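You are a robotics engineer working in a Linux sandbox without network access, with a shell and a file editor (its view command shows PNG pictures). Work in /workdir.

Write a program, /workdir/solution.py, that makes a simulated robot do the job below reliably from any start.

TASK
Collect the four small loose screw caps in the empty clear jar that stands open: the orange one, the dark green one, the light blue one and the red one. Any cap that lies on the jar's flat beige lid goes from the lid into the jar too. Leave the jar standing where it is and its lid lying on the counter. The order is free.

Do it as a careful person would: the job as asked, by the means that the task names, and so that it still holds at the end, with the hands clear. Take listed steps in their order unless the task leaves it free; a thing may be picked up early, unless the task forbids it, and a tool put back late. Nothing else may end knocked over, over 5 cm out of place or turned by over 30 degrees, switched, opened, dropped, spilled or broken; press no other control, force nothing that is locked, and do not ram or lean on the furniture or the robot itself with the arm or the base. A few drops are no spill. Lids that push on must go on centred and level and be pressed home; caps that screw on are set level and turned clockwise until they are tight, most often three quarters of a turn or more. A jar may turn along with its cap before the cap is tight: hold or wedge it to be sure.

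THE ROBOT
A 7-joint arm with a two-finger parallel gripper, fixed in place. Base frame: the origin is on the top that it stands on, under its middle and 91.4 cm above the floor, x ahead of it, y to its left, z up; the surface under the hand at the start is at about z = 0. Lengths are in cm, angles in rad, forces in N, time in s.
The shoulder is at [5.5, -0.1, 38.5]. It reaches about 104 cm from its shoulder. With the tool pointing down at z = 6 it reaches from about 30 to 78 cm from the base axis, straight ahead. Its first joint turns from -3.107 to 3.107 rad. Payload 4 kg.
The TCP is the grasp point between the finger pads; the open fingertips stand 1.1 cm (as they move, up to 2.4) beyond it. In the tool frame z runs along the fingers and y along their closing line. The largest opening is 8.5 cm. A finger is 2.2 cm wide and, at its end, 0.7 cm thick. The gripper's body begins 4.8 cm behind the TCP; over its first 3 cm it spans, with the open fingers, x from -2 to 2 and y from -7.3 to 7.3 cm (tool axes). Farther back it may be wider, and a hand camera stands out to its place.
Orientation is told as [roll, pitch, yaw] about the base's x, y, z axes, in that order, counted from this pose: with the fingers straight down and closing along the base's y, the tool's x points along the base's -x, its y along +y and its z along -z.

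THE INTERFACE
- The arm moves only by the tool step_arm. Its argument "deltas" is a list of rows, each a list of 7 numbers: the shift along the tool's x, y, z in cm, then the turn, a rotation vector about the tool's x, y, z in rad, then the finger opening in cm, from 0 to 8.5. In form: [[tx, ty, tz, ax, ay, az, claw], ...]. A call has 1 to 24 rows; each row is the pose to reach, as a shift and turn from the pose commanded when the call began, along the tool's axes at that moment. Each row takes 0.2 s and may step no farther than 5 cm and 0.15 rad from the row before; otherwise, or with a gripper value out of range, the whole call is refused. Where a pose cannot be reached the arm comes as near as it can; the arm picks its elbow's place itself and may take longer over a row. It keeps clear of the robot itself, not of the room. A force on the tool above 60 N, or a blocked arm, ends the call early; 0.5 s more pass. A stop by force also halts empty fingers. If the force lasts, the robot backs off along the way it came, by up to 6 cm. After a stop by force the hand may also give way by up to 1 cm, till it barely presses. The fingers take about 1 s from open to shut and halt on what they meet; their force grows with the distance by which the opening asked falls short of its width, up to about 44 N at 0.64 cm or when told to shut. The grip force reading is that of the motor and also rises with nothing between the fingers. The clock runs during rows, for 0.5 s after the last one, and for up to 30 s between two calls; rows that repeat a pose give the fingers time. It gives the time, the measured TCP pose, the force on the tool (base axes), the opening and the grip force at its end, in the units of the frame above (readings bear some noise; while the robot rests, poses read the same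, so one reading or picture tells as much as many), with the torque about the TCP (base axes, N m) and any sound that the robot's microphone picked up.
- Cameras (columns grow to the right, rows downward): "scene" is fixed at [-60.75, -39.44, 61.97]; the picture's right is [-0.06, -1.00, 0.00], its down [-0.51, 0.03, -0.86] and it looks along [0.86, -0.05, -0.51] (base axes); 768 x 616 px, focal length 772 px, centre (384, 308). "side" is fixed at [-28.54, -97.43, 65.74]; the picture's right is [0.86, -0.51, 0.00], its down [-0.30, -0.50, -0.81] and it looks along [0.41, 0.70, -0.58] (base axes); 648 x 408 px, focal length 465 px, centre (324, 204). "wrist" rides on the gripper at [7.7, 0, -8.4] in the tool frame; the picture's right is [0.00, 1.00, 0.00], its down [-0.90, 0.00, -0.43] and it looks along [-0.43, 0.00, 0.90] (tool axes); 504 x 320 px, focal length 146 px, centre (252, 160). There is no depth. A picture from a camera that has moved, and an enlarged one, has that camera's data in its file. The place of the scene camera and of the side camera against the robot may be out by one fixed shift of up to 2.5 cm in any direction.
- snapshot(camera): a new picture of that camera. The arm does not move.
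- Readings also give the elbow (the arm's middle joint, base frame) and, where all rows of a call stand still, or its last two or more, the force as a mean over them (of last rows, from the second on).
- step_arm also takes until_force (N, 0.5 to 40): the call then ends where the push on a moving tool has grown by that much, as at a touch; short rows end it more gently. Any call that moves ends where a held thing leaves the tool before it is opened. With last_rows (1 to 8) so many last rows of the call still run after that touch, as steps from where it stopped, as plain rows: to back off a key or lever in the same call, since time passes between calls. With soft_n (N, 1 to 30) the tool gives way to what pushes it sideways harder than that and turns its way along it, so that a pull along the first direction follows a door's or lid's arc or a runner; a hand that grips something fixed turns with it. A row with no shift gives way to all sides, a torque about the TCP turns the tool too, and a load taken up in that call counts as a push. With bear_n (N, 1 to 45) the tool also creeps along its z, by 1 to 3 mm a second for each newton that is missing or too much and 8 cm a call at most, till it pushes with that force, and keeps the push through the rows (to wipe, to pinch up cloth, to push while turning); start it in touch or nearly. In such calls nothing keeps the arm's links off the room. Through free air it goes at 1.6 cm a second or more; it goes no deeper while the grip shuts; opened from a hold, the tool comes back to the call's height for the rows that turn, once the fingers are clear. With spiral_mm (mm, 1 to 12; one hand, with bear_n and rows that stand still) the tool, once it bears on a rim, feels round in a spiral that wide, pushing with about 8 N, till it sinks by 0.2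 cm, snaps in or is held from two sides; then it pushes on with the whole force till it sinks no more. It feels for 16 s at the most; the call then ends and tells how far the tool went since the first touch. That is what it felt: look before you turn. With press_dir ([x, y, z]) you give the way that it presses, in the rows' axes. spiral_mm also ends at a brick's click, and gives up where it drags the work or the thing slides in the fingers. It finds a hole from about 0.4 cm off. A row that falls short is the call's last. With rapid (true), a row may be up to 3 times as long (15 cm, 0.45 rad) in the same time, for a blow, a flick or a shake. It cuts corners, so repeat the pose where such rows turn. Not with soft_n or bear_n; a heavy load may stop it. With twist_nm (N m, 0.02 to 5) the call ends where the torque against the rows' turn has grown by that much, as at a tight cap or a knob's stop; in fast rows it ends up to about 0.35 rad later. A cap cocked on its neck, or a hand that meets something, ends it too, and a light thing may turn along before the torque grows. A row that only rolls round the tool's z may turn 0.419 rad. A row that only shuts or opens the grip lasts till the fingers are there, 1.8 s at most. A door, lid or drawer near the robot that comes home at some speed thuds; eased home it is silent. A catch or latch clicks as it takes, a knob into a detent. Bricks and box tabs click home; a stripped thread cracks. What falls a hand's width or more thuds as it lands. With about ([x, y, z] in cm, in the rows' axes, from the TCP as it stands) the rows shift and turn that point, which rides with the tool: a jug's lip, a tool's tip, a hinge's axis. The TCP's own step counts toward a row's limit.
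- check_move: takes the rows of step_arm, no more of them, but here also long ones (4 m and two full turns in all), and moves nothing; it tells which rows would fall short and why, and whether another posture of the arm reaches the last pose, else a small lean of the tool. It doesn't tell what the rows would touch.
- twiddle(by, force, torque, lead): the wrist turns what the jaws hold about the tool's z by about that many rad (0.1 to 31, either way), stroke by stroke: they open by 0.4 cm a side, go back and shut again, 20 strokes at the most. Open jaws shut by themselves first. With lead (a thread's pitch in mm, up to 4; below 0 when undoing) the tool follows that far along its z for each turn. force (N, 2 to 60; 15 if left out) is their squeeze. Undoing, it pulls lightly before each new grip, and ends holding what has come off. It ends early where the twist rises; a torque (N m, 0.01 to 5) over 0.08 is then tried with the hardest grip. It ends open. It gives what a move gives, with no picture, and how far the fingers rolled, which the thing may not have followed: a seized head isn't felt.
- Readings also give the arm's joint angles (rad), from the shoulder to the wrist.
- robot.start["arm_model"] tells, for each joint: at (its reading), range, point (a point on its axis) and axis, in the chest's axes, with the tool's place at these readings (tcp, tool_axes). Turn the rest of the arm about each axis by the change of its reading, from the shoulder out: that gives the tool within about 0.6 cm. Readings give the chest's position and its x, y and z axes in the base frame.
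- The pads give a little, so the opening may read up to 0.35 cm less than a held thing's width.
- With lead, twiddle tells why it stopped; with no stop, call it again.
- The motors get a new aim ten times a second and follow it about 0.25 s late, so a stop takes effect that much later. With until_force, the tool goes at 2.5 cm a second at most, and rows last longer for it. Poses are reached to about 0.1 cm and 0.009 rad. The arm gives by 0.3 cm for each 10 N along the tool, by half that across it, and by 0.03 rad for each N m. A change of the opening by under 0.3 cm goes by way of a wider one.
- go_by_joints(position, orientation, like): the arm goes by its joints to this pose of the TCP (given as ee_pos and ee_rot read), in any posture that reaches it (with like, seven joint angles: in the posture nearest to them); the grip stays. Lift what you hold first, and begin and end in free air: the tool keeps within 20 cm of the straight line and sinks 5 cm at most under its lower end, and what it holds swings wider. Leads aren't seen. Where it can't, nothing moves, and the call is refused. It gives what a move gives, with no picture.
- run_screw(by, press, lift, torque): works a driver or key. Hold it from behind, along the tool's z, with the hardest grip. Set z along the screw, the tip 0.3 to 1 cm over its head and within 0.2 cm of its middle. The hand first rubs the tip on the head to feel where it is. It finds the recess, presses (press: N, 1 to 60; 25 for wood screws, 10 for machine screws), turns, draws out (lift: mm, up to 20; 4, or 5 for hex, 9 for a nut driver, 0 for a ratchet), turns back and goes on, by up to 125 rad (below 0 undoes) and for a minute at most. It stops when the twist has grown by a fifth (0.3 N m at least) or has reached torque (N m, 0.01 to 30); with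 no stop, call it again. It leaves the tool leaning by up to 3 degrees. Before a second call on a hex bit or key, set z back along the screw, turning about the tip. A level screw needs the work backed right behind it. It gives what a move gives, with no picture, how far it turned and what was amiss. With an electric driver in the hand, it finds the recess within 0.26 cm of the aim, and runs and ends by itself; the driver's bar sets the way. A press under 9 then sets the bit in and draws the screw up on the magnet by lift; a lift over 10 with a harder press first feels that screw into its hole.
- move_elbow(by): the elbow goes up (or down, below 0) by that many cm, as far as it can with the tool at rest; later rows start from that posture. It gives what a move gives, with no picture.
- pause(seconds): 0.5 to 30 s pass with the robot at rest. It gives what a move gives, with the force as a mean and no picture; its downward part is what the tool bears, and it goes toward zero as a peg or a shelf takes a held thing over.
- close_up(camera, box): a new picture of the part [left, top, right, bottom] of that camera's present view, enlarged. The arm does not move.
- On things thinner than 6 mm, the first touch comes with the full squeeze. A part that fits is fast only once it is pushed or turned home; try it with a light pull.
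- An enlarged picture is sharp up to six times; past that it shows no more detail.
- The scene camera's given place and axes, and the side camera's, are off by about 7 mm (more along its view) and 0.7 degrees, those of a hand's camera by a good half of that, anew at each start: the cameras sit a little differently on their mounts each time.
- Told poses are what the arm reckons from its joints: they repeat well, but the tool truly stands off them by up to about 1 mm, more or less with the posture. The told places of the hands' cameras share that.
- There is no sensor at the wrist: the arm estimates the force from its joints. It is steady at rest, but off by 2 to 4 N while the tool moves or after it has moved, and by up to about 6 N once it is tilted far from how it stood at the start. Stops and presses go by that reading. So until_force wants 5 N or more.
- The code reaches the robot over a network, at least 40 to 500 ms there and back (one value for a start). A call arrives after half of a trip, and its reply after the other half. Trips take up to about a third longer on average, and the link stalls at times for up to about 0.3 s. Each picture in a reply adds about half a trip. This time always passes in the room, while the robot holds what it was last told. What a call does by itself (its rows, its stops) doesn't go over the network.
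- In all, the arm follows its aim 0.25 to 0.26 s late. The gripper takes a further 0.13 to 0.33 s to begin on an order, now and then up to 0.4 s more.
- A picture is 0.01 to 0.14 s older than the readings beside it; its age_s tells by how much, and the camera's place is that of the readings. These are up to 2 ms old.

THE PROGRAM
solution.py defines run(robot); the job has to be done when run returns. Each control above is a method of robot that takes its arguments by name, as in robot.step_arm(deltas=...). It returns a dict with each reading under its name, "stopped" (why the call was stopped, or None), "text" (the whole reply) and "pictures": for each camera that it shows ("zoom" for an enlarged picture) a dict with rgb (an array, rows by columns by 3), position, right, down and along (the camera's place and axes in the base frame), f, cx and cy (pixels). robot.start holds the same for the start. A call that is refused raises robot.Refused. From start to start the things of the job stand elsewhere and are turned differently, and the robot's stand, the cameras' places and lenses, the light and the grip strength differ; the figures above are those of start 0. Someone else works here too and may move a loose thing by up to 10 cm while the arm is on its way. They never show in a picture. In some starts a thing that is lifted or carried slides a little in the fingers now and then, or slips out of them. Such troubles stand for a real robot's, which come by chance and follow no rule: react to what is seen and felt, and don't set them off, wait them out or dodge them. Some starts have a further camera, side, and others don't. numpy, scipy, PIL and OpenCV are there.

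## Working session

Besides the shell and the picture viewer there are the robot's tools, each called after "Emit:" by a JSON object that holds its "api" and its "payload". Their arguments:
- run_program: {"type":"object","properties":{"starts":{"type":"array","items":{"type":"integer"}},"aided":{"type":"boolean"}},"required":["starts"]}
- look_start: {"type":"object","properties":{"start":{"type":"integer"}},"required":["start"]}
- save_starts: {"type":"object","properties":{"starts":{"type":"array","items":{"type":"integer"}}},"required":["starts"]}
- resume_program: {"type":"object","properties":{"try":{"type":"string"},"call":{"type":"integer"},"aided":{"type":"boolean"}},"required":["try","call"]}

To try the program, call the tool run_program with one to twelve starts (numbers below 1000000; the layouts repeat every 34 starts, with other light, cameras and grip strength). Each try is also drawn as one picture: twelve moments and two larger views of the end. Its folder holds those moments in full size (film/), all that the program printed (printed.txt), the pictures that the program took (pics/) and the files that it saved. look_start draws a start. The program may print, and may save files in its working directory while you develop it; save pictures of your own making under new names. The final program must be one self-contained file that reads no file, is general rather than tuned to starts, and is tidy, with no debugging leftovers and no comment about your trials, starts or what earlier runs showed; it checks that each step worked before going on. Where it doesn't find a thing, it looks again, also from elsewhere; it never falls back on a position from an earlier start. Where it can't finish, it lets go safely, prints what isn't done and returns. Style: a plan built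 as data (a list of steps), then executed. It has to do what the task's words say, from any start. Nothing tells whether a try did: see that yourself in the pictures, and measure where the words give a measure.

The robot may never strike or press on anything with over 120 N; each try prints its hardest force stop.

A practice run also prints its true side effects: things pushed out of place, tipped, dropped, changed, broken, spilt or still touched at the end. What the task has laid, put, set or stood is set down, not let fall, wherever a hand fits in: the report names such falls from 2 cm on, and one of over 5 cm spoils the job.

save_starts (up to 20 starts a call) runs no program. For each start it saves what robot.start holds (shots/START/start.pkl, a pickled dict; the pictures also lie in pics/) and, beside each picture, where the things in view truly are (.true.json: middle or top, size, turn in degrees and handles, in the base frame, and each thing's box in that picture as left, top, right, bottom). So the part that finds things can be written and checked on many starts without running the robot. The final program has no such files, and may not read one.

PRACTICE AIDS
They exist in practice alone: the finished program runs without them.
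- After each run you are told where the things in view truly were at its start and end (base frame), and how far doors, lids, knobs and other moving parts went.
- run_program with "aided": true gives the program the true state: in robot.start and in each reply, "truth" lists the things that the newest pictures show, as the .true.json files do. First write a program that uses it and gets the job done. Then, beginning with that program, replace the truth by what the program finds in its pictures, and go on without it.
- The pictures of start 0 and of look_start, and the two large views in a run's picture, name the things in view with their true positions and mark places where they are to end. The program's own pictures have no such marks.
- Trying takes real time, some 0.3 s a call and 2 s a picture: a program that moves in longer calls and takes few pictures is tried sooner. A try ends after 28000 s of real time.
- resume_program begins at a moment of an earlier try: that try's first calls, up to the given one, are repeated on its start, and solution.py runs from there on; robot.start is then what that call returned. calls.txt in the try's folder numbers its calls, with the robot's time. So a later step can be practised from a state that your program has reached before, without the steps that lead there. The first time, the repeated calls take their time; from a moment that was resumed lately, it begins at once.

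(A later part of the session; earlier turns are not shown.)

View /workdir/view/scene_a.png

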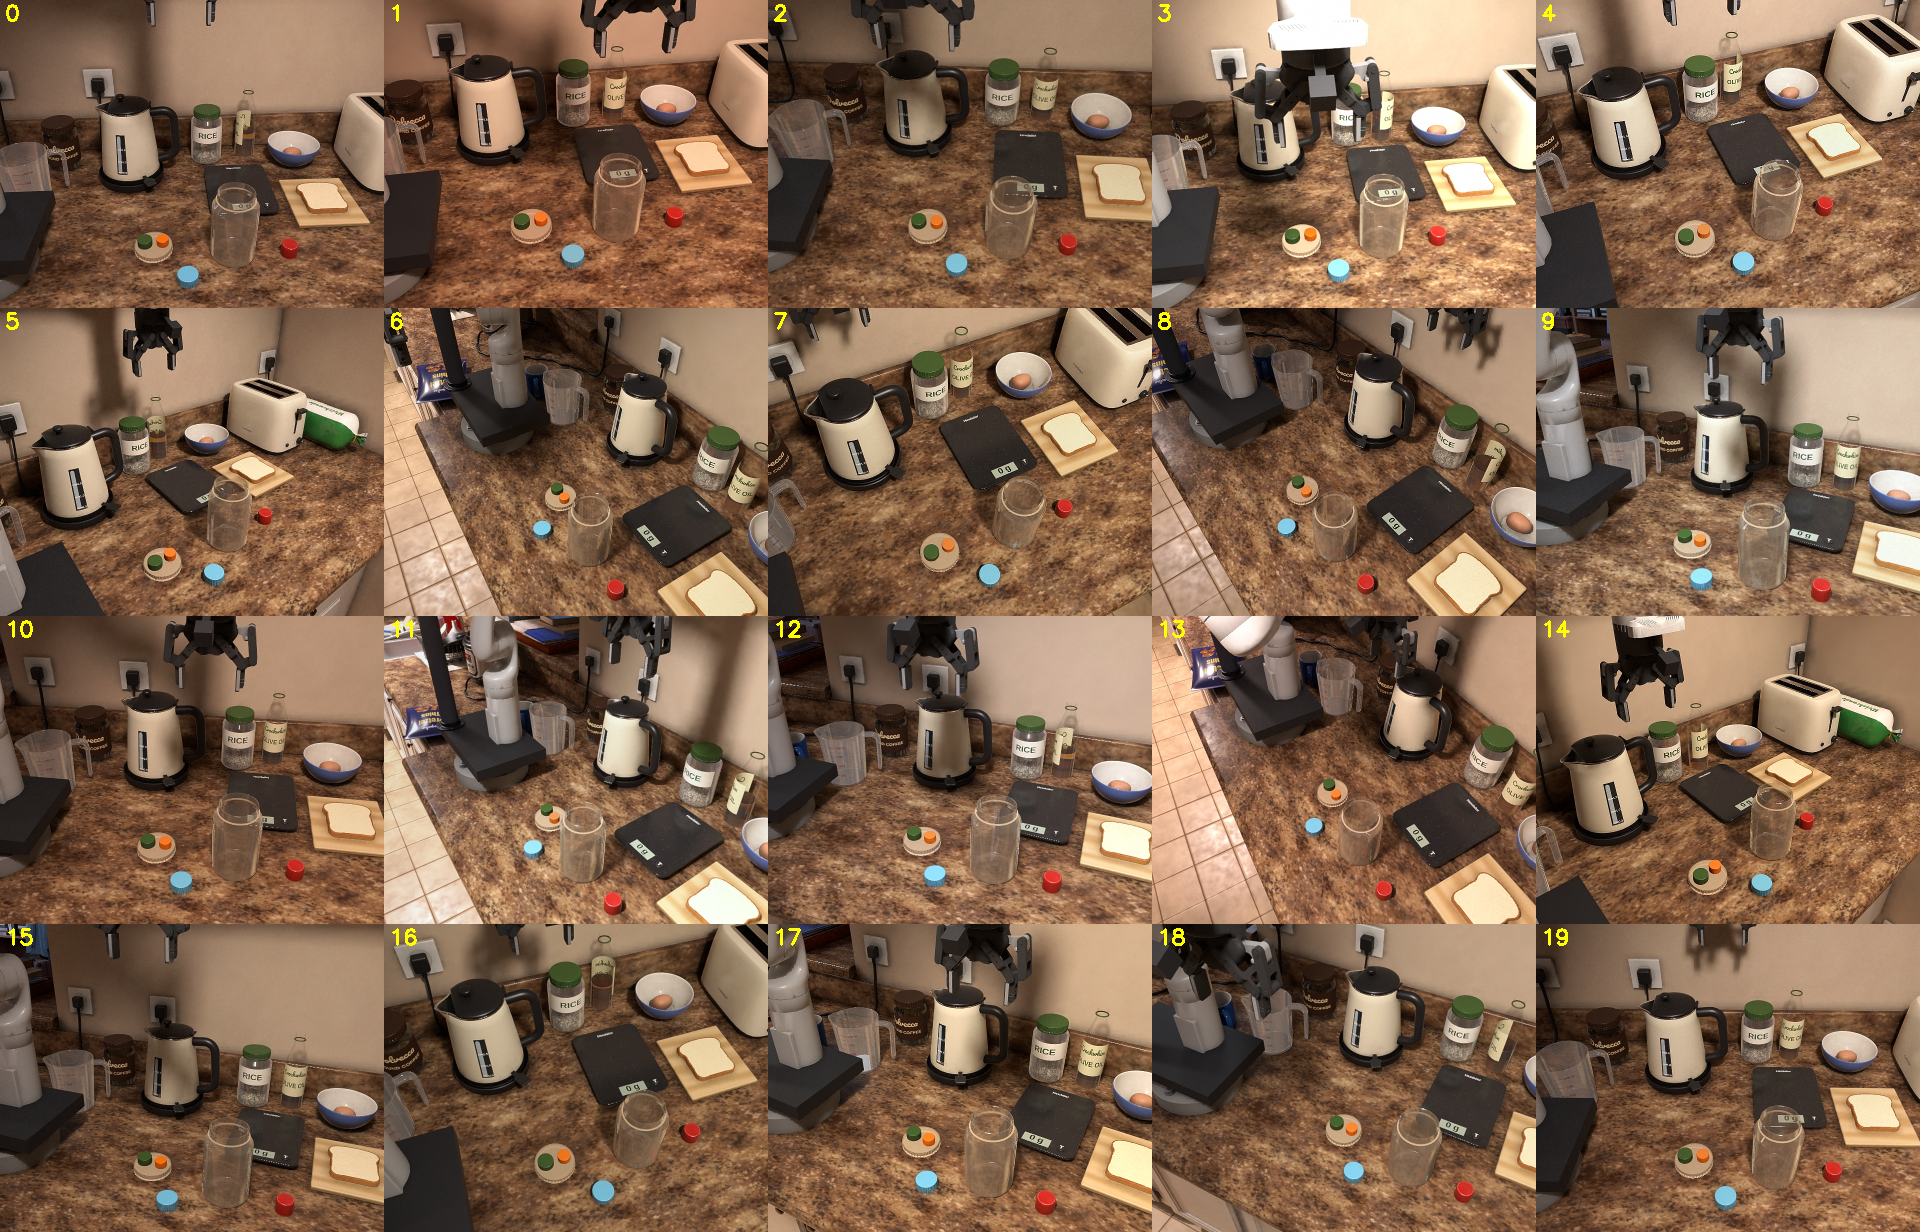

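View /workdir/view/wrist_a.png

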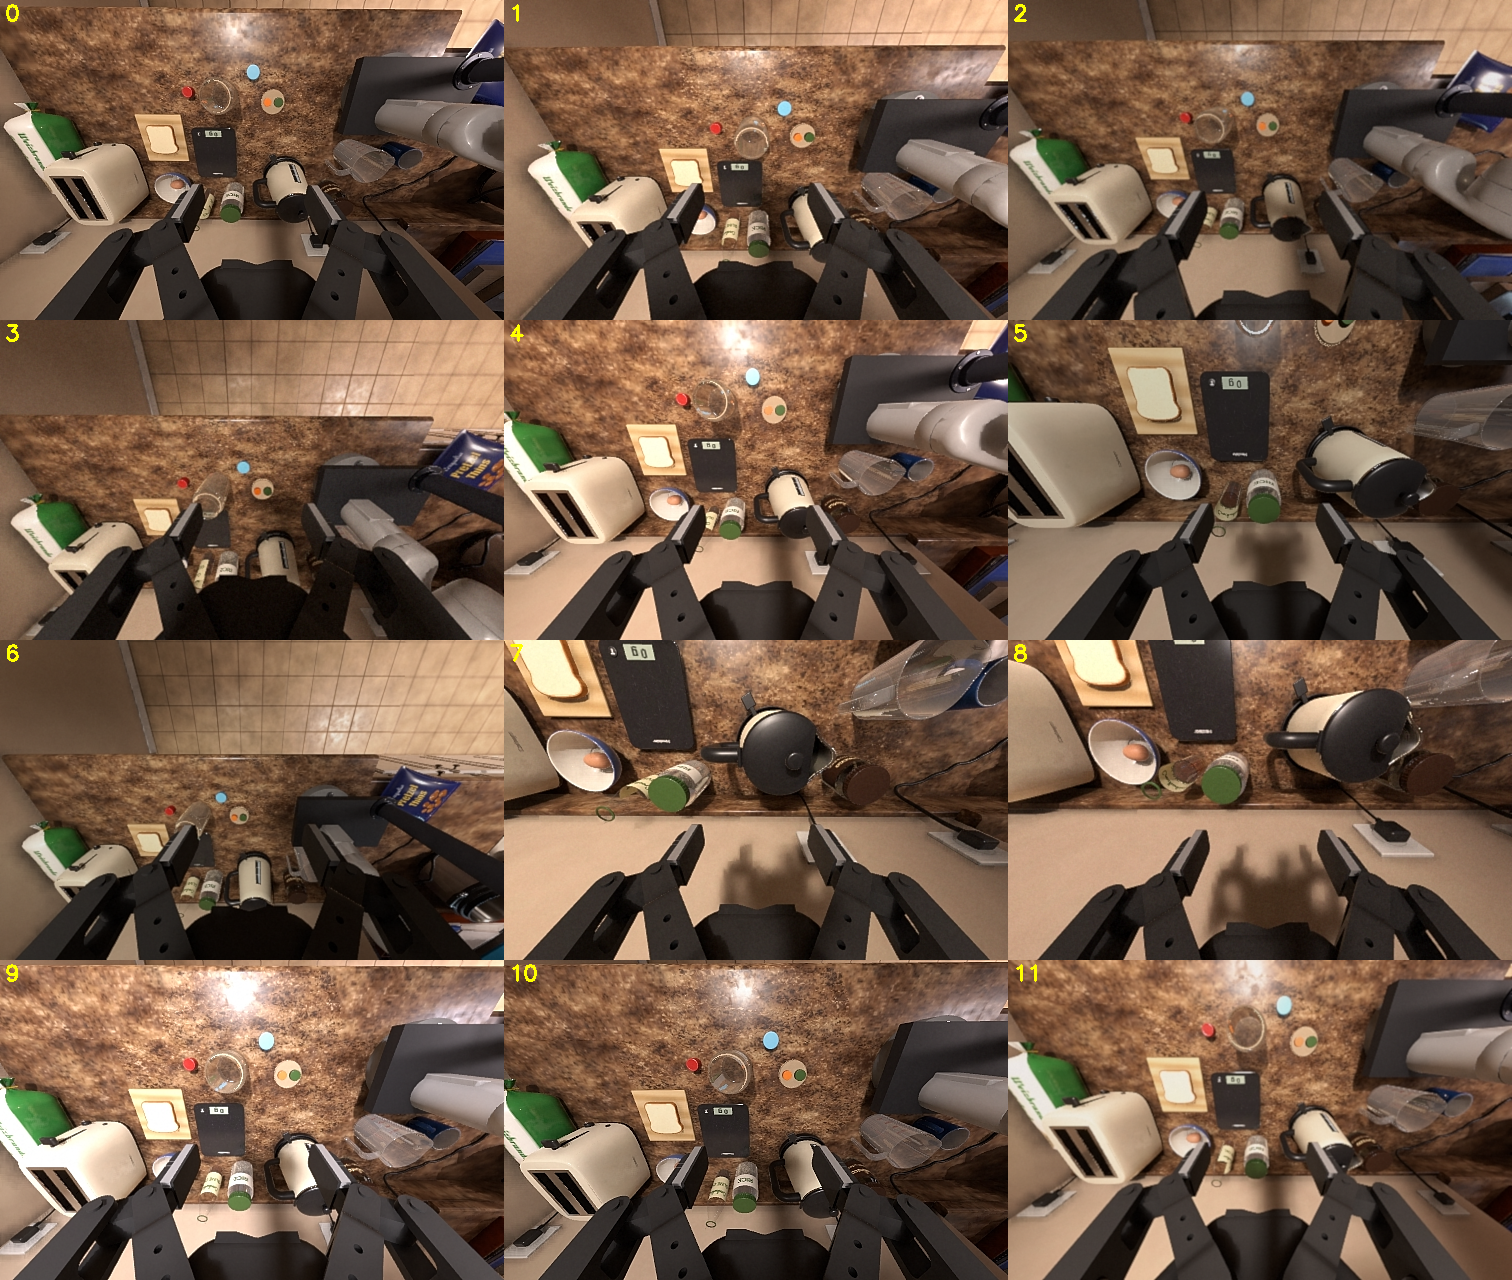

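```bash
cd /workdir; cat > lib0.py <<'E'
import numpy as np, pickle, cv2
from scipy.spatial.transform import Rotation as Rot
R0=np.diag([-1.,1,-1])
def pose(r): return np.array(r['ee_pos'],float), Rot.from_euler('xyz',r['ee_rot']).as_matrix()@R0
def down(yaw,pitch=0.): return Rot.from_euler('z',yaw).as_matrix()@Rot.from_euler('y',pitch).as_matrix()@R0
class Arm:
    def __init__(s,robot): s.r=robot; s.last=robot.start; s.grip=8.5; s.log=[]
    def go(s,p,R,grip=None,step=4.0,hold=0,**kw):
        if grip is not None: s.grip=grip
        while True:
            p0,Rr=pose(s.last)
            d=Rr.T@(np.array(p,float)-p0); a=Rot.from_matrix(Rr.T@R).as_rotvec()
            n=max(1,int(np.ceil(max(np.linalg.norm(d)/step,np.linalg.norm(a)/0.14))))
            rows=[[*(d*k/n),*(a*k/n),s.grip] for k in range(1,min(n,24)+1)]
            if n+hold<=24: rows+= [rows[-1]]*hold
            s.last=s.r.step_arm(deltas=[[float(x) for x in r] for r in rows],**kw)
            if n<=24 or s.last['stopped']: return s.last
E
cat > solution.py <<'E'
import sys; sys.path.insert(0,'/workdir')
import numpy as np, pickle, cv2
from scipy.spatial.transform import Rotation as Rot
R0=np.diag([-1.,1,-1])
def pose(r): return np.array(r['ee_pos'],float), Rot.from_euler('xyz',r['ee_rot']).as_matrix()@R0
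def down(yaw,pitch=0.): return Rot.from_euler('z',yaw).as_matrix()@Rot.from_euler('y',pitch).as_matrix()@R0
class Arm:
    def __init__(s,robot): s.r=robot; s.last=robot.start; s.grip=8.5; s.log=[]
    def go(s,p,R,grip=None,step=4.0,hold=0,**kw):
        if grip is not None: s.grip=grip
        while True:
            p0,Rr=pose(s.last)
            d=Rr.T@(np.array(p,float)-p0); a=Rot.from_matrix(Rr.T@R).as_rotvec()
            n=max(1,int(np.ceil(max(np.linalg.norm(d)/step,np.linalg.norm(a)/0.14))))
            rows=[[*(d*k/n),*(a*k/n),s.grip] for k in range(1,min(n,24)+1)]
            if n+hold<=24: rows+= [rows[-1]]*hold
            s.last=s.r.step_arm(deltas=[[float(x) for x in r] for r in rows],**kw)
            if n<=24 or s.last['stopped']: return s.last
def proj(c,P):
    d=np.array(P)-c['position']; z=d@c['along']
    return np.array([c['cx']+c['f']*(d@c['right'])/z,c['cy']+c['f']*(d@c['down'])/z]),z
def run(robot):
    a=Arm(robot); out={}
    def zoom(name,cam,P,half):
        c=a.last['pictures'].get(cam) or robot.start['pictures'][cam]
        (u,v),z=proj(c,P); h=half*c['f']/z
        H,W=c['rgb'].shape[:2]
        box=[int(max(0,u-h)),int(max(0,v-h)),int(min(W,u+h)),int(min(H,v+h))]
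        r=robot.close_up(camera=cam,box=box)
        z=r['pictures']['zoom']; out[name]=(z,a.last['ee_pos'],a.last['ee_rot'])
        print(name,box,z['rgb'].shape,z['f'],z['cx'],z['cy'],list(r['pictures']),r.get('time'))
        return r
    r=a.go([4,-48,32],down(0)); print(r['text']); print(list(r), list(r['pictures']))
    r=zoom('over','wrist',[1,-48,0],20); print(r['text'])
    zoom('scene_jar','scene',[1,-52,8],12)
    zoom('side_jar','side',[1,-52,8],12)
    a.go([8.7,-52,22],down(0))
    zoom('jar_top','wrist',[1,-52,15.8],7)
    a.go([1,-52,22],down(0),grip=4)
    zoom('jar_top2','wrist',[1,-52,15.8],7)
    a.go([-6,-40,25],down(0),grip=4)
    a.go([-6,-40,8],down(0),grip=4)
    zoom('hand0','scene',[-6,-40,20],18)
    zoom('blue','wrist',[-6,-42,1],5)
    a.go([-6,-40,25],down(0),grip=4)
    a.go([-6,-40,25],down(-np.pi/2),grip=4)
    a.go([-6,-38,8],down(-np.pi/2),grip=4)
    zoom('hand90','scene',[-6,-38,20],18)
    print(a.last['text'])
    a.go([-6,-40,30],down(-np.pi/2),grip=4)
    r=robot.snapshot(camera='wrist'); print(r['text'],list(r))
    print(robot.check_move(deltas=[[0,0,5,0,0,0,4],[0,60,5,0,0,0,4]]))
    pickle.dump(out,open('explore.pkl','wb'))
E
```

```text
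(no output)
```

Emit:
{"api": "run_program", "payload": {"starts": [0], "aided": true}}

```text
start 0: the program ran to its end; ended at 21 s after 19 calls; force stops 0; side effects: cereal door is still touched; picture: runs/003_start0/film.png
truly, at the start (base frame, cm): orange bottle cap middle [3.0, -37.0, 2.3], turned -90.0 degrees; clear jar middle [1.0, -52.0, 7.9], turned -90.0 degrees; lid middle [3.0, -33.2, 2.3], turned -90.0 degrees; lid middle [-6.0, -42.0, 0.9], turned -90.0 degrees; lid middle [0.0, -64.0, 1.4], turned -90.0 degrees; kettle lid middle [33.1, -28.5, 21.5], turned to -0.0 degrees (shut 0.0, open 82.0)
truly, at the end (base frame, cm): orange bottle cap middle [3.0, -37.0, 2.3], turned -90.0 degrees; clear jar middle [1.0, -52.0, 7.9], turned -90.0 degrees; lid middle [3.0, -33.2, 2.3], turned -90.0 degrees; lid middle [-6.0, -42.0, 0.9], turned -90.0 degrees; lid middle [0.0, -64.0, 1.4], turned -90.0 degrees; lid middle [3.0, -35.0, 0.8], turned -90.0 degrees; kettle switch middle [23.3, -33.8, 3.8], turned to 0.0 degrees (shut 0.0, open 14.0); kitchen scale tare button middle [14.4, -62.5, 1.9], slid to -0.0 (shut 0.0, open 0.2); kettle lid middle [33.1, -28.5, 21.5], turned to -0.0 degrees (shut 0.0, open 82.0); kitchen scale middle [23.0, -57.0, 0.9], turned -90.0 degrees
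truly, parts that move: kettle lid turns from 0 (shut) to 82 (open) degrees: -0 at the start, -0 to -0 on the way, -0 at the end; kitchen scale tare button slides from 0 (shut) to 2 (open) mm: -0 at the start, -0 to -0 on the way, -0 at the end; kettle switch turns from 0 (shut) to 14 (open) degrees: 0 at the start, 0 to 0 on the way, 0 at the end
68.4 434.7 163.5 ['zoom'] None
blue [236, 56, 267, 86] (320, 504, 3) 1553.9 257.3 1109.3 ['zoom'] None
hand90 [124, 201, 531, 608] (616, 768, 3) 1168.4 469.5 161.9 ['zoom'] None
time: 18.1
ee_pos: [-5.98, -37.93, 7.94]
ee_rot: [0.002, 0.002, -1.569]
force: [-0.6, 0.8, 2.3]
ft_torque: [-0.2, -0.37, 0.07]
opening: 4.0
grasp_force: 0.0
joint angles: [-1.592, 0.805, 0.414, 2.042, -0.737, 0.447, -2.138]
elbow: [4.79, -30.51, 67.49]
joints allow a turn about the tool's z of: [1.396, -6.283]
chest position: [0.01, -0.01, 38.48]
chest axes: [[1.0, 0.0, 0.0], [0.0, 1.0, 0.0], [0.0, 0.0, 1.0]]
taken ['stopped', 'text', 'taken', 'truth', 'pictures']
{'stopped': None, 'text': 'would fall short: row 2 (row 2: joint 6, 7 at its end (1 is at the shoulder); short by 9.8 cm and 0.0 rad; another posture of the arm reaches the last pose)', 'would fall short': 'row 2 (row 2: joint 6, 7 at its end (1 is at the shoulder); short by 9.8 cm and 0.0 rad; another posture of the arm reaches the last pose)', 'truth': [{'name': 'orange bottle cap', 'centre': [3.0, -37.0, 2.3], 'size': [2.7, 2.6, 1.6], 'yaw': -90.0, 'tilt': 0, 'foot_top_z': [1.5, 3.1]}, {'name': 'clear jar', 'centre': [1.0, -52.0, 7.9], 'size': [9.6, 9.6, 15.8], 'yaw': -90.0, 'tilt': 0, 'foot_top_z': [0.0, 15.8]}, {'name': 'lid', 'centre': [3.0, -33.2, 2.3], 'size': [3.2, 3.2, 1.6], 'yaw': -90.0, 'tilt': 0, 'foot_top_z': [1.5, 3.1]}, {'name': 'lid', 'centre': [-6.0, -42.0, 0.9], 'size': [4.2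, 4.2, 1.8], 'yaw': -90.0, 'tilt': 0, 'foot_top_z': [0.0, 1.8]}, {'name': 'lid', 'centre': [0.0, -64.0, 1.4], 'size': [3.6, 3.6, 2.8], 'yaw': -90.0, 'tilt': 0, 'foot_top_z': [0.0, 2.8]}, {'name': 'lid', 'centre': [3.0, -35.0, 0.8], 'size': [8.2, 8.1, 1.5], 'yaw': -90.0, 'tilt': 0, 'foot_top_z': [0.0, 1.5]}, {'name': 'kettle switch', 'centre': [23.3, -33.8, 3.8], 'handles': [[22.9, -34.0, 4.2]], 'moves': 'turns', 'axis': [0.5, -0.87, 0.0], 'pivot': [26.7, -31.8, 3.8], 'now': 0.0, 'shut_open': [0.0, 14.0]}, {'name': 'kitchen scale tare button', 'centre': [14.4, -62.5, 1.9], 'handles': [[14.4, -62.5, 2.1]], 'moves': 'slides', 'axis': [0.0, 0.0, -1.0], 'now': -0.0, 'shut_open': [0.0, 0.2]}, {'name': 'kettle lid', 'centre': [33.1, -28.5, 21.5], 'handles': [[33.0, -26.9, 23.8]], 'moves': 'turns', 'axis': [1.0, 0.0, 0.0], 'pivot': [33.0, -34.4, 21.5], 'now': -0.0, 'shut_open': [0.0, 82.0]}, {'name': 'kitchen scale', 'centre': [23.0, -57.0, 0.9], 'size': [17.0, 22.0, 1.8], 'yaw': -90.0, 'tilt': 0, 'foot_top_z': [0.0, 1.8]}], 'pictures': {}}
```

```bash
cd /workdir; ls runs runs/003_start0 runs/003_start0/*/; cat runs/003_start0/printed.txt | cut -c1-400 | head -60; cat runs/003_start0/calls.txt | cut -c1-200
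```

```text
runs:
003_start0

runs/003_start0:
calls.txt
explore.pkl
film
film.png
pics
printed.txt
solution.py

runs/003_start0/film/:
00_0s.png
01_0s.png
02_6s.png
03_6s.png
04_6s.png
05_13s.png
06_13s.png
07_18s.png
08_18s.png
09_18s.png
10_21s.png
11_21s.png

runs/003_start0/pics/:
000_scene.json
000_scene.png
000_side.json
000_side.png
000_wrist.json
000_wrist.png
002_zoom.json
002_zoom.png
003_zoom.json
003_zoom.png
004_zoom.json
004_zoom.png
006_zoom.json
006_zoom.png
009_zoom.json
009_zoom.png
012_zoom.json
012_zoom.png
013_zoom.json
013_zoom.png
019_zoom.json
019_zoom.png
021_wrist.json
021_wrist.png
time: 1.7
ee_pos: [3.94, -48.02, 31.96]
ee_rot: [0.0, 0.0, 0.0]
force: [-0.2, 1.7, 0.1]
ft_torque: [-0.26, -0.07, -0.11]
opening: 8.52
grasp_force: 0.1
joint angles: [-1.396, 0.487, 0.339, 1.524, -0.171, 1.161, -1.374]
elbow: [8.9, -19.71, 75.62]
joints allow a turn about the tool's z of: [2.443, -5.411]
chest position: [0.01, -0.01, 38.48]
chest axes: [[1.0, 0.0, 0.0], [0.0, 1.0, 0.0], [0.0, 0.0, 1.0]]
['stopped', 'text', 'time', 'ee_pos', 'ee_rot', 'force', 'ft_torque', 'opening', 'grasp_force', 'joint angles', 'elbow', "joints allow a turn about the tool's z of", 'chest position', 'chest axes', 'truth', 'pictures'] []
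over [177, 38, 291, 152] (320, 504, 3) 408.9 302.5 342.5 ['zoom'] None
2.81 times; it has an f, cx and cy of its own
scene_jar [351, 335, 580, 564] (616, 768, 3) 2076.7 164.8 -72.6 ['zoom'] None
side_jar [266, 223, 410, 367] (408, 648, 3) 1317.1 284.3 -53.8 ['zoom'] None
jar_top [184, 69, 239, 124] (320, 504, 3) 847.6 487.6 529.5 ['zoom'] None
jar_top2 [184, 69, 239, 124] (320, 504, 3) 847.6 487.6 529.5 ['zoom'] None
hand0 [147, 200, 554, 607] (616, 768, 3) 1168.4 434.7 163.5 ['zoom'] None
blue [236, 56, 267, 86] (320, 504, 3) 1553.9 257.3 1109.3 ['zoom'] None
hand90 [124, 201, 531, 608] (616, 768, 3) 1168.4 469.5 161.9 ['zoom'] None
time: 18.1
ee_pos: [-5.98, -37.93, 7.94]
ee_rot: [0.002, 0.002, -1.569]
force: [-0.6, 0.8, 2.3]
ft_torque: [-0.2, -0.37, 0.07]
opening: 4.0
grasp_force: 0.0
joint angles: [-1.592, 0.805, 0.414, 2.042, -0.737, 0.447, -2.138]
elbow: [4.79, -30.51, 67.49]
joints allow a turn about the tool's z of: [1.396, -6.283]
chest position: [0.01, -0.01, 38.48]
chest axes: [[1.0, 0.0, 0.0], [0.0, 1.0, 0.0], [0.0, 0.0, 1.0]]
taken ['stopped', 'text', 'taken', 'truth', 'pictures']
{'stopped': None, 'text': 'would fall short: row 2 (row 2: joint 6, 7 at its end (1 is at the shoulder); short by 9.8 cm and 0.0 rad; another posture of the arm reaches the last pose)', 'would fall short': 'row 2 (row 2: joint 6, 7 at its end (1 is at the shoulder); short by 9.8 cm and 0.0 rad; another posture of the arm reaches the last pose)', 'truth': [{'name': 'orange bottle cap', 'centre': [3
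1 1.7 s step_arm
2 1.9 s close_up
3 2.3 s close_up
4 2.8 s close_up
5 4.3 s step_arm
6 4.5 s close_up
7 6.4 s step_arm
8 6.7 s close_up
9 8.5 s step_arm
10 10.3 s step_arm
11 10.6 s close_up
12 11.0 s close_up
13 13.1 s step_arm
14 16.2 s step_arm
15 18.1 s step_arm
16 18.4 s close_up
17 20.7 s step_arm
18 21.0 s snapshot
19 21.4 s check_move
```

View /workdir/runs/003_start0/film.png

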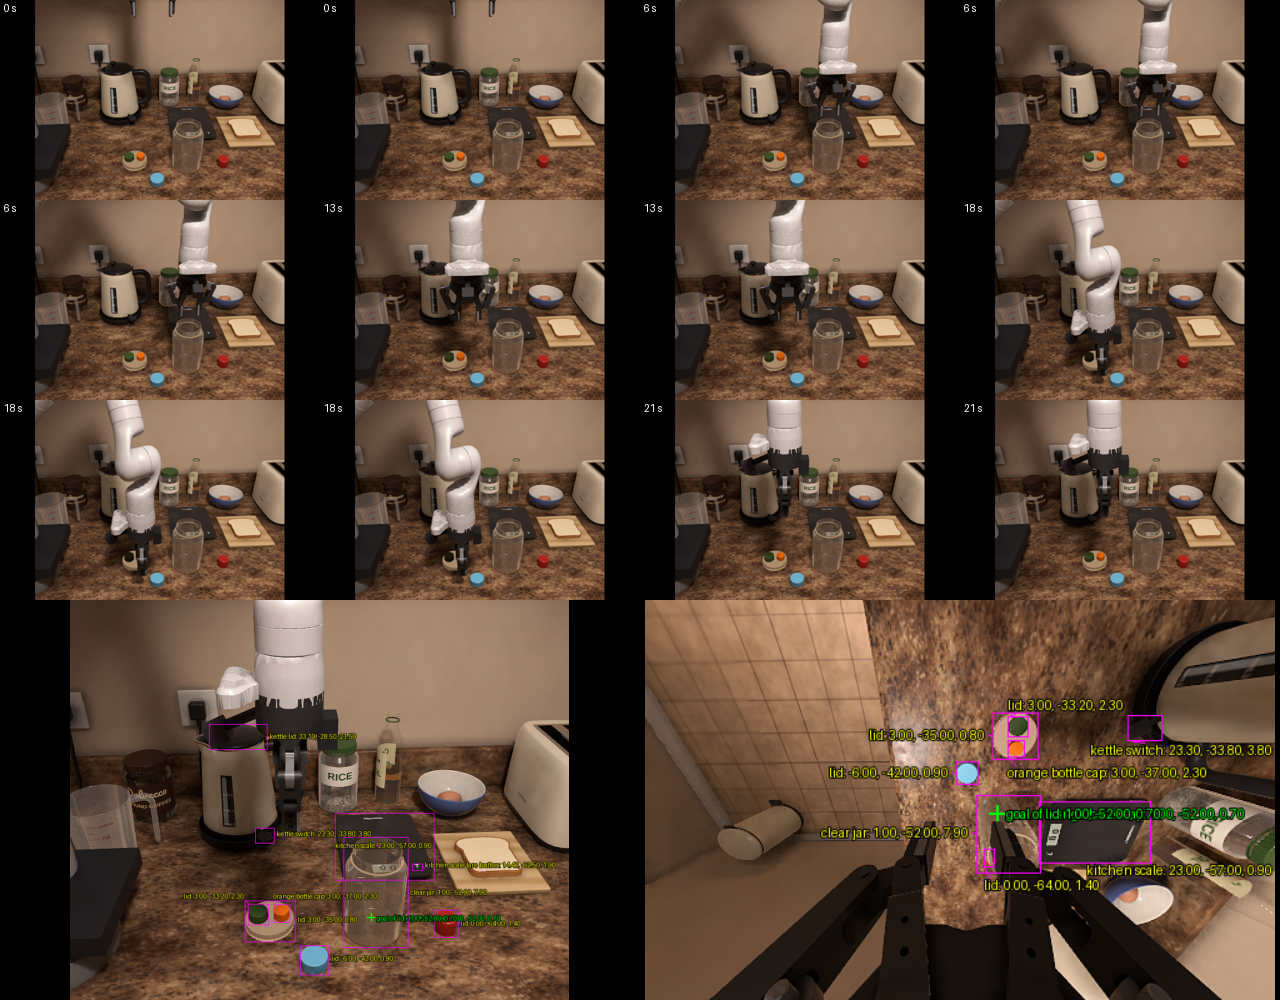

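```bash
cd /workdir; cp solution.py explore1.py; cat > solution.py <<'E'
def run(robot):
    r=robot.pause(seconds=1.0)
    print(r['text'])
E
```

```text
(no output)
```

Emit:
{"api": "run_program", "payload": {"starts": [0,1,7], "aided": true}}

```text
start 0: the program ran to its end; ended at 2 s after 1 calls; force stops 0; side effects: none; picture: runs/004_start0/film.png
truly, at the start (base frame, cm): orange bottle cap middle [3.0, -37.0, 2.3], turned -90.0 degrees; clear jar middle [1.0, -52.0, 7.9], turned -90.0 degrees; lid middle [3.0, -33.2, 2.3], turned -90.0 degrees; lid middle [-6.0, -42.0, 0.9], turned -90.0 degrees; lid middle [0.0, -64.0, 1.4], turned -90.0 degrees; kettle lid middle [33.1, -28.5, 21.5], turned to -0.0 degrees (shut 0.0, open 82.0)
truly, at the end (base frame, cm): orange bottle cap middle [3.0, -37.0, 2.3], turned -90.0 degrees; clear jar middle [1.0, -52.0, 7.9], turned -90.0 degrees; lid middle [3.0, -33.2, 2.3], turned -90.0 degrees; lid middle [-6.0, -42.0, 0.9], turned -90.0 degrees; lid middle [0.0, -64.0, 1.4], turned -90.0 degrees; kettle lid middle [33.1, -28.5, 21.5], turned to -0.0 degrees (shut 0.0, open 82.0)
truly, parts that move: kettle lid turns from 0 (shut) to 82 (open) degrees: -0 at the start, -0 to -0 on the way, -0 at the end
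time: 1.6
ee_pos: [7.3, -41.83, 47.58]
ee_rot: [-0.002, 0.0, 0.0]
force: [-0.1, 0.0, -0.1]
mean force: [-0.09, -0.07, -0.02]
ft_torque: [-0.09, -0.01, -0.01]
opening: 8.52
grasp_force: 0.1
joint angles: [-1.309, 0.248, 0.318, 1.356, -0.077, 1.548, -1.522]
elbow: [8.21, -10.31, 79.19]
chest position: [0.01, -0.01, 38.48]
chest axes: [[1.0, 0.0, 0.0], [0.0, 1.0, 0.0], [0.0, 0.0, 1.0]]

start 1: the program ran to its end; ended at 2 s after 1 calls; force stops 0; side effects: none; picture: runs/004_start1/film.png
truly, at the start (base frame, cm): orange bottle cap middle [3.0, -32.0, 2.3], turned -90.0 degrees; clear jar middle [1.0, -47.0, 7.9], turned -90.0 degrees; lid middle [3.0, -28.2, 2.3], turned -90.0 degrees; lid middle [-6.0, -37.0, 0.9], turned -90.0 degrees; lid middle [0.0, -59.0, 1.4], turned -90.0 degrees; lid middle [3.0, -30.0, 0.8], turned -90.0 degrees; kitchen scale tare button middle [14.4, -57.5, 1.9], slid to -0.0 (shut 0.0, open 0.2)
truly, at the end (base frame, cm): orange bottle cap middle [3.0, -32.0, 2.3], turned -90.0 degrees; clear jar middle [1.0, -47.0, 7.9], turned -90.0 degrees; lid middle [3.0, -28.2, 2.3], turned -90.0 degrees; lid middle [-6.0, -37.0, 0.9], turned -90.0 degrees; lid middle [0.0, -59.0, 1.4], turned -90.0 degrees; lid middle [3.0, -30.0, 0.8], turned -90.0 degrees; kitchen scale tare button middle [14.4, -57.5, 1.9], slid to -0.0 (shut 0.0, open 0.2)
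truly, parts that move: kitchen scale tare button slides from 0 (shut) to 2 (open) mm: -0 at the start, -0 to -0 on the way, -0 at the end
time: 1.7
ee_pos: [-3.56, -45.77, 40.88]
ee_rot: [0.002, -0.002, -0.002]
force: [-0.2, -0.8, 0.6]
mean force: [-0.18, -0.76, 0.33]
ft_torque: [0.14, -0.02, -0.05]
opening: 8.52
grasp_force: 0.0
joint angles: [-1.536, 0.394, 0.375, 1.372, -0.145, 1.403, -1.236]
elbow: [6.02, -16.39, 77.2]
chest position: [0.01, 0.02, 38.49]
chest axes: [[1.0, 0.0, 0.0], [0.0, 1.0, 0.0], [0.0, 0.0, 1.0]]

start 7: the program ran to its end; ended at 2 s after 1 calls; force stops 0; side effects: none; picture: runs/004_start7/film.png
truly, at the start (base frame, cm): orange bottle cap middle [3.0, -42.0, 2.3], turned -90.0 degrees; clear jar middle [1.0, -57.0, 7.9], turned -90.0 degrees; lid middle [3.0, -38.2, 2.3], turned -90.0 degrees; lid middle [-6.0, -47.0, 0.9], turned -90.0 degrees; lid middle [0.0, -69.0, 1.4], turned -90.0 degrees; kettle lid middle [33.0, -33.6, 21.5], turned to -0.0 degrees (shut 0.0, open 82.0); kettle base plug middle [48.8, -24.0, 21.6], turned -90.0 degrees; lid middle [41.5, -55.0, 15.4], turned -90.0 degrees; kettle middle [33.0, -36.4, 11.4], turned -90.0 degrees; lid middle [40.0, -13.0, 13.4], turned -90.0 degrees; kettle base cord middle [46.4, -24.6, 6.8]; jar of rice middle [41.5, -55.0, 7.9], turned -90.0 degrees; kettle switch middle [23.3, -38.8, 3.8], turned to 0.0 degrees (shut 0.0, open 14.0); kettle base middle [33.0, -33.2, 1.2], turned -90.0 degrees; jar of ground coffee middle [40.0, -13.0, 6.9], turned -90.0 degrees; oil bottle middle [43.5, -64.7, 10.9], turned -90.0 degrees
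truly, at the end (base frame, cm): orange bottle cap middle [3.0, -42.0, 2.3], turned -90.0 degrees; clear jar middle [1.0, -57.0, 7.9], turned -90.0 degrees; lid middle [3.0, -38.2, 2.3], turned -90.0 degrees; lid middle [-6.0, -47.0, 0.9], turned -90.0 degrees; lid middle [0.0, -69.0, 1.4], turned -90.0 degrees; kettle lid middle [33.0, -33.6, 21.5], turned to -0.0 degrees (shut 0.0, open 82.0); kettle base plug middle [48.8, -24.0, 21.6], turned -90.0 degrees; lid middle [41.5, -55.0, 15.4], turned -90.0 degrees; kettle middle [33.0, -36.4, 11.4], turned -90.0 degrees; lid middle [40.0, -13.0, 13.4], turned -90.0 degrees; kettle base cord middle [46.4, -24.6, 6.8]; jar of rice middle [41.5, -55.0, 7.9], turned -90.0 degrees; kettle switch middle [23.3, -38.8, 3.8], turned to 0.0 degrees (shut 0.0, open 14.0); kettle base middle [33.0, -33.2, 1.2], turned -90.0 degrees; jar of ground coffee middle [40.0, -13.0, 6.9], turned -90.0 degrees; oil bottle middle [43.5, -64.7, 10.9], turned -90.0 degrees
truly, parts that move: kettle lid turns from 0 (shut) to 82 (open) degrees: -0 at the start, -0 to -0 on the way, -0 at the end; kettle switch turns from 0 (shut) to 14 (open) degrees: 0 at the start, 0 to 0 on the way, 0 at the end
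time: 1.6
ee_pos: [37.01, -36.96, 34.9]
ee_rot: [0.0, 0.0, 0.002]
force: [0.2, 0.0, 0.0]
mean force: [0.21, -0.15, 0.13]
ft_torque: [0.0, 0.16, -0.04]
opening: 8.5
grasp_force: 0.0
joint angles: [-0.134, 0.953, 1.663, 1.48, -0.958, 1.698, -1.456]
elbow: [40.2, -5.92, 62.39]
chest position: [-0.01, -0.01, 38.48]
chest axes: [[1.0, 0.0, 0.0], [0.0, 1.0, 0.0], [0.0, 0.0, 1.0]]
```

```bash
cd /workdir; python3 - <<'E'
import cv2,numpy as np
a=[cv2.imread(f'runs/003_start0/pics/{n}_zoom.png') for n in ('003','012','019')]
cv2.imwrite('view/a.png',np.hstack(a[1:]))
cv2.imwrite('view/b.png',a[0])
E
```

```text
(no output)
```

View /workdir/view/a.png

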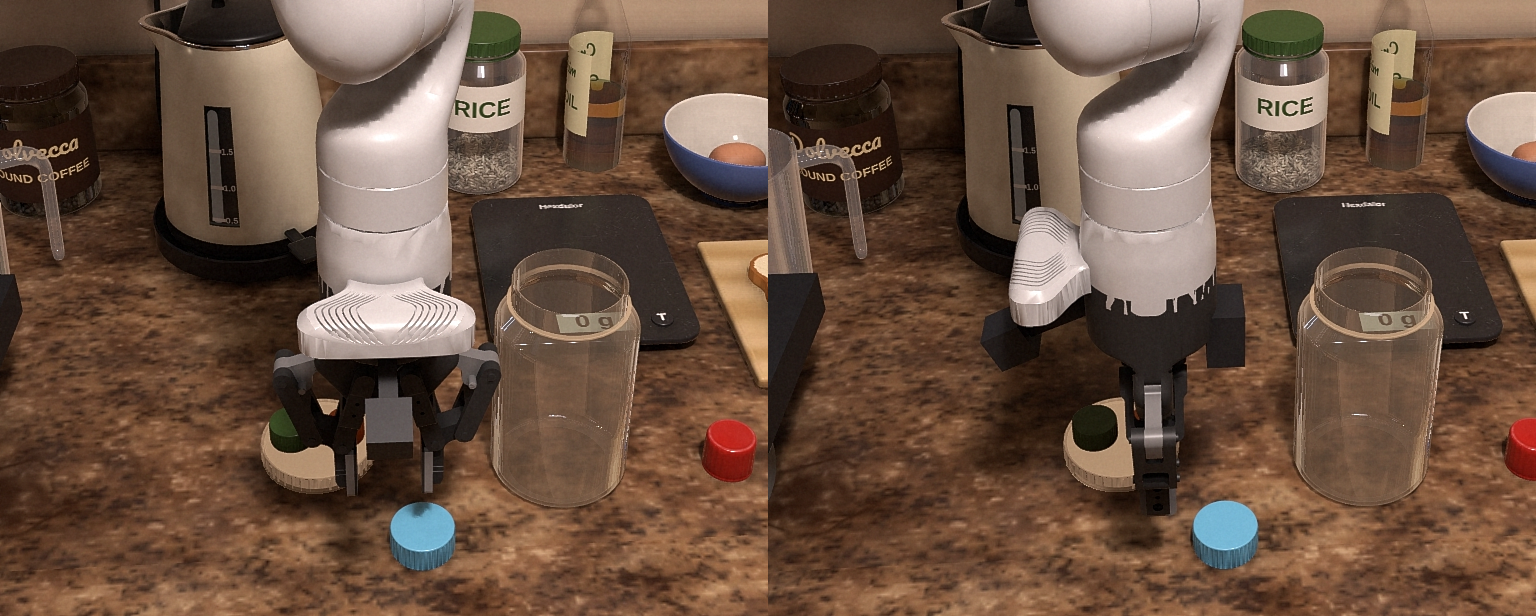

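View /workdir/view/b.png

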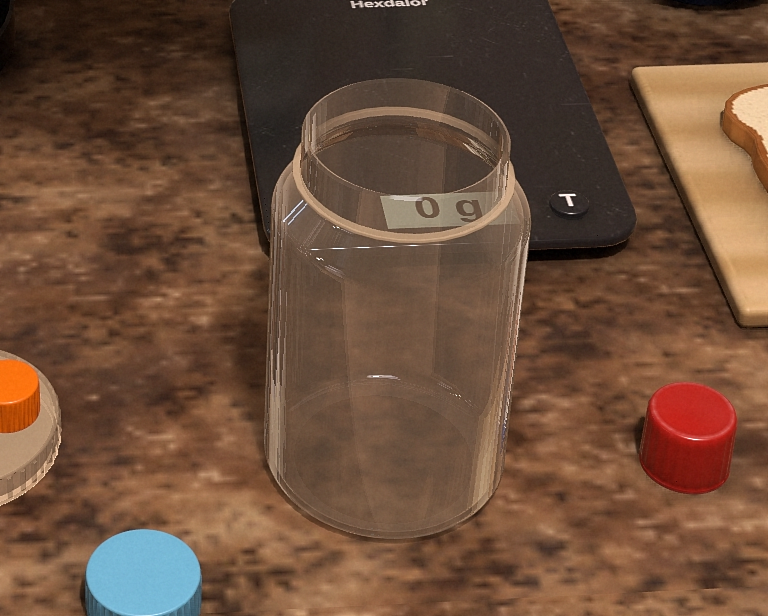

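```bash
cd /workdir; python3 - <<'E'
s=open('explore1.py').read()
head=s[:s.index('def run(robot):')]
open('head0.py','w').write(head)
open('solution.py','w').write(head+'''
def run(robot):
    a=Arm(robot)
    first = robot.start['ee_pos'][2]>45
    if first:
        for p,y in [([4,-48,32],0),([8.7,-52,22],0),([1,-52,22],0),([-6,-40,25],0),([-6,-40,8],0),([-6,-40,25],0),([-6,-40,25],-np.pi/2),([-6,-38,8],-np.pi/2),([-6,-40,30],-np.pi/2)]:
            r=a.go(p,down(y),grip=4); print(r['ee_pos'],r['elbow'],r['force'],r['joint angles'])
    else:
        r=a.go([-10,-48,40],down(0))
        for pitch in (-0.6,-1.1,-1.5):
            r=a.go([-10,-48,40],down(0,pitch)); print(r['ee_pos'],r['ee_rot'],r['elbow'],r['force'],r['joint angles'])
            robot.snapshot(camera='wrist')
''')
E
```

```text
(no output)
```

Emit:
{"api": "run_program", "payload": {"starts": [0,9], "aided": true}}

```text
start 0: the program ran to its end; ended at 17 s after 9 calls; force stops 0; side effects: cereal door is still touched; picture: runs/005_start0/film.png
truly, at the start (base frame, cm): orange bottle cap middle [3.0, -37.0, 2.3], turned -90.0 degrees; clear jar middle [1.0, -52.0, 7.9], turned -90.0 degrees; lid middle [3.0, -33.2, 2.3], turned -90.0 degrees; lid middle [-6.0, -42.0, 0.9], turned -90.0 degrees; lid middle [0.0, -64.0, 1.4], turned -90.0 degrees; kettle lid middle [33.1, -28.5, 21.5], turned to -0.0 degrees (shut 0.0, open 82.0)
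truly, at the end (base frame, cm): orange bottle cap middle [3.0, -37.0, 2.3], turned -90.0 degrees; clear jar middle [1.0, -52.0, 7.9], turned -90.0 degrees; lid middle [3.0, -33.2, 2.3], turned -90.0 degrees; lid middle [-6.0, -42.0, 0.9], turned -90.0 degrees; lid middle [0.0, -64.0, 1.4], turned -90.0 degrees; lid middle [3.0, -35.0, 0.8], turned -90.0 degrees; kettle switch middle [23.3, -33.8, 3.8], turned to 0.0 degrees (shut 0.0, open 14.0); kitchen scale tare button middle [14.4, -62.5, 1.9], slid to -0.0 (shut 0.0, open 0.2); kettle lid middle [33.1, -28.5, 21.5], turned to -0.0 degrees (shut 0.0, open 82.0); kitchen scale middle [23.0, -57.0, 0.9], turned -90.0 degrees
truly, parts that move: kettle lid turns from 0 (shut) to 82 (open) degrees: -0 at the start, -0 to -0 on the way, -0 at the end; kitchen scale tare button slides from 0 (shut) to 2 (open) mm: -0 at the start, -0 to -0 on the way, -0 at the end; kettle switch turns from 0 (shut) to 14 (open) degrees: 0 at the start, 0 to 0 on the way, 0 at the end
[3.96, -47.97, 31.99] [8.9, -19.61, 75.62] [-0.3, 1.9, 0.4] [-1.396, 0.485, 0.339, 1.527, -0.171, 1.159, -1.374]
[8.78, -52.04, 21.98] [11.41, -26.39, 70.8] [0.8, 0.2, 0.9] [-1.349, 0.691, 0.288, 1.513, -0.222, 0.974, -1.443]
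[0.97, -51.93, 22.01] [7.51, -26.99, 70.79] [-0.1, -0.9, 0.1] [-1.496, 0.691, 0.295, 1.511, -0.23, 0.976, -1.285]
[-5.99, -39.97, 25.0] [4.2, -18.1, 76.42] [-0.8, -0.5, 0.0] [-1.641, 0.443, 0.314, 1.859, -0.182, 0.86, -1.096]
[-6.08, -40.03, 7.96] [0.39, -29.61, 67.92] [0.0, 0.1, 1.3] [-1.742, 0.794, 0.171, 1.967, -0.29, 0.403, -1.011]
[-6.04, -39.98, 24.99] [4.41, -18.29, 76.3] [0.0, 1.1, -0.8] [-1.63, 0.447, 0.328, 1.855, -0.185, 0.866, -1.093]
[-6.03, -39.99, 25.02] [9.7, -20.61, 75.0] [0.7, 1.3, -0.1] [-1.358, 0.51, 0.73, 1.861, -0.419, 0.93, -2.435]
[-5.95, -37.87, 8.02] [4.91, -30.49, 67.5] [0.5, 0.9, 0.5] [-1.588, 0.803, 0.417, 2.044, -0.74, 0.45, -2.135]
[-6.96, -39.64, 29.32] [9.69, -18.5, 76.1] [1.0, -0.9, 0.0] [-1.337, 0.454, 0.777, 1.787, -0.349, 1.058, -2.496]

start 9: the program ran to its end; ended at 9 s after 7 calls; force stops 0; side effects: none; picture: runs/005_start9/film.png
truly, at the start (base frame, cm): orange bottle cap middle [3.0, -37.0, 2.3], turned -90.0 degrees; clear jar middle [1.0, -52.0, 7.9], turned -90.0 degrees; lid middle [3.0, -33.2, 2.3], turned -90.0 degrees; lid middle [-6.0, -42.0, 0.9], turned -90.0 degrees; lid middle [0.0, -64.0, 1.4], turned -90.0 degrees; kettle lid middle [33.0, -28.6, 21.5], turned to -0.0 degrees (shut 0.0, open 82.0); lid middle [3.0, -35.0, 0.8], turned -90.0 degrees; kitchen scale tare button middle [14.4, -62.5, 1.9], slid to -0.0 (shut 0.0, open 0.2); kettle switch middle [23.3, -33.8, 3.8], turned to 0.0 degrees (shut 0.0, open 14.0); kitchen scale middle [23.0, -57.0, 0.9], turned -90.0 degrees; lid middle [41.5, -50.0, 15.4], turned -90.0 degrees
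truly, at the end (base frame, cm): orange bottle cap middle [3.0, -37.0, 2.3], turned -90.0 degrees; clear jar middle [1.0, -52.0, 7.9], turned -90.0 degrees; lid middle [3.0, -33.2, 2.3], turned -90.0 degrees; lid middle [-6.0, -42.0, 0.9], turned -90.0 degrees; lid middle [0.0, -64.0, 1.4], turned -90.0 degrees; lid middle [3.0, -35.0, 0.8], turned -90.0 degrees
truly, parts that move: kettle lid turns from 0 (shut) to 82 (open) degrees: -0 at the start, -0 to -0 on the way, -0 at the end; kitchen scale tare button slides from 0 (shut) to 2 (open) mm: -0 at the start, -0 to -0 on the way, -0 at the end; kettle switch turns from 0 (shut) to 14 (open) degrees: 0 at the start, 0 to 0 on the way, 0 at the end
[-9.97, -47.98, 39.92] [-0.004, -0.598, 0.005] [-10.13, -22.2, 70.4] [-0.3, -2.6, 0.1] [-2.178, 0.709, 0.005, 1.019, -0.492, 1.761, -0.962]
[-10.07, -47.96, 39.93] [0.016, -1.103, -0.012] [-18.79, -24.4, 62.2] [-0.4, -2.0, 0.0] [-2.349, 0.974, -0.105, 0.871, -0.77, 2.019, -0.965]
[-9.94, -48.01, 40.11] [-0.05, -1.497, 0.049] [-25.8, -22.9, 53.89] [-1.2, -0.6, 0.4] [-2.503, 1.204, -0.473, 0.834, -0.789, 2.051, -1.087]
```

```bash
cd /workdir; ls runs/005_start9/pics; python3 - <<'E'
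import cv2,numpy as np,glob
f=sorted(glob.glob('runs/005_start9/pics/*wrist.png'))[1:]
a=[cv2.resize(cv2.imread(n),None,fx=1.5,fy=1.5,interpolation=cv2.INTER_CUBIC) for n in f]
cv2.imwrite('view/a.png',np.vstack([x[::-1,::-1] for x in a]))
E
cat runs/005_start9/pics/*wrist.json
```

```text
000_scene.json
000_scene.png
000_side.json
000_side.png
000_wrist.json
000_wrist.png
003_wrist.json
003_wrist.png
006_wrist.json
006_wrist.png
008_wrist.json
008_wrist.png
{"position": [-4.11, -45.74, 47.61], "right": [-0.0002, 1.0, -0.0016], "down": [0.9023, 0.0008, 0.4312], "along": [0.4312, -0.0014, -0.9023], "f": 145.7, "cx": 252.0, "cy": 160.0, "age_s": 0.033}{"position": [-21.12, -47.9, 42.51], "right": [-0.0031, 1.0, -0.0041], "down": [0.5034, 0.005, 0.864], "along": [0.864, 0.0006, -0.5034], "f": 145.7, "cx": 252.0, "cy": 160.0, "age_s": 0.055}{"position": [-21.17, -47.82, 36.78], "right": [-0.0002, 1.0, 0.0058], "down": [0.0219, -0.0058, 0.9997], "along": [0.9998, 0.0003, -0.0219], "f": 145.7, "cx": 252.0, "cy": 160.0, "age_s": 0.028}{"position": [-19.0, -47.9, 32.97], "right": [0.0009, 1.0, -0.0041], "down": [-0.3638, 0.0041, 0.9315], "along": [0.9315, 0.0008, 0.3638], "f": 145.7, "cx": 252.0, "cy": 160.0, "age_s": 0.055}
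```

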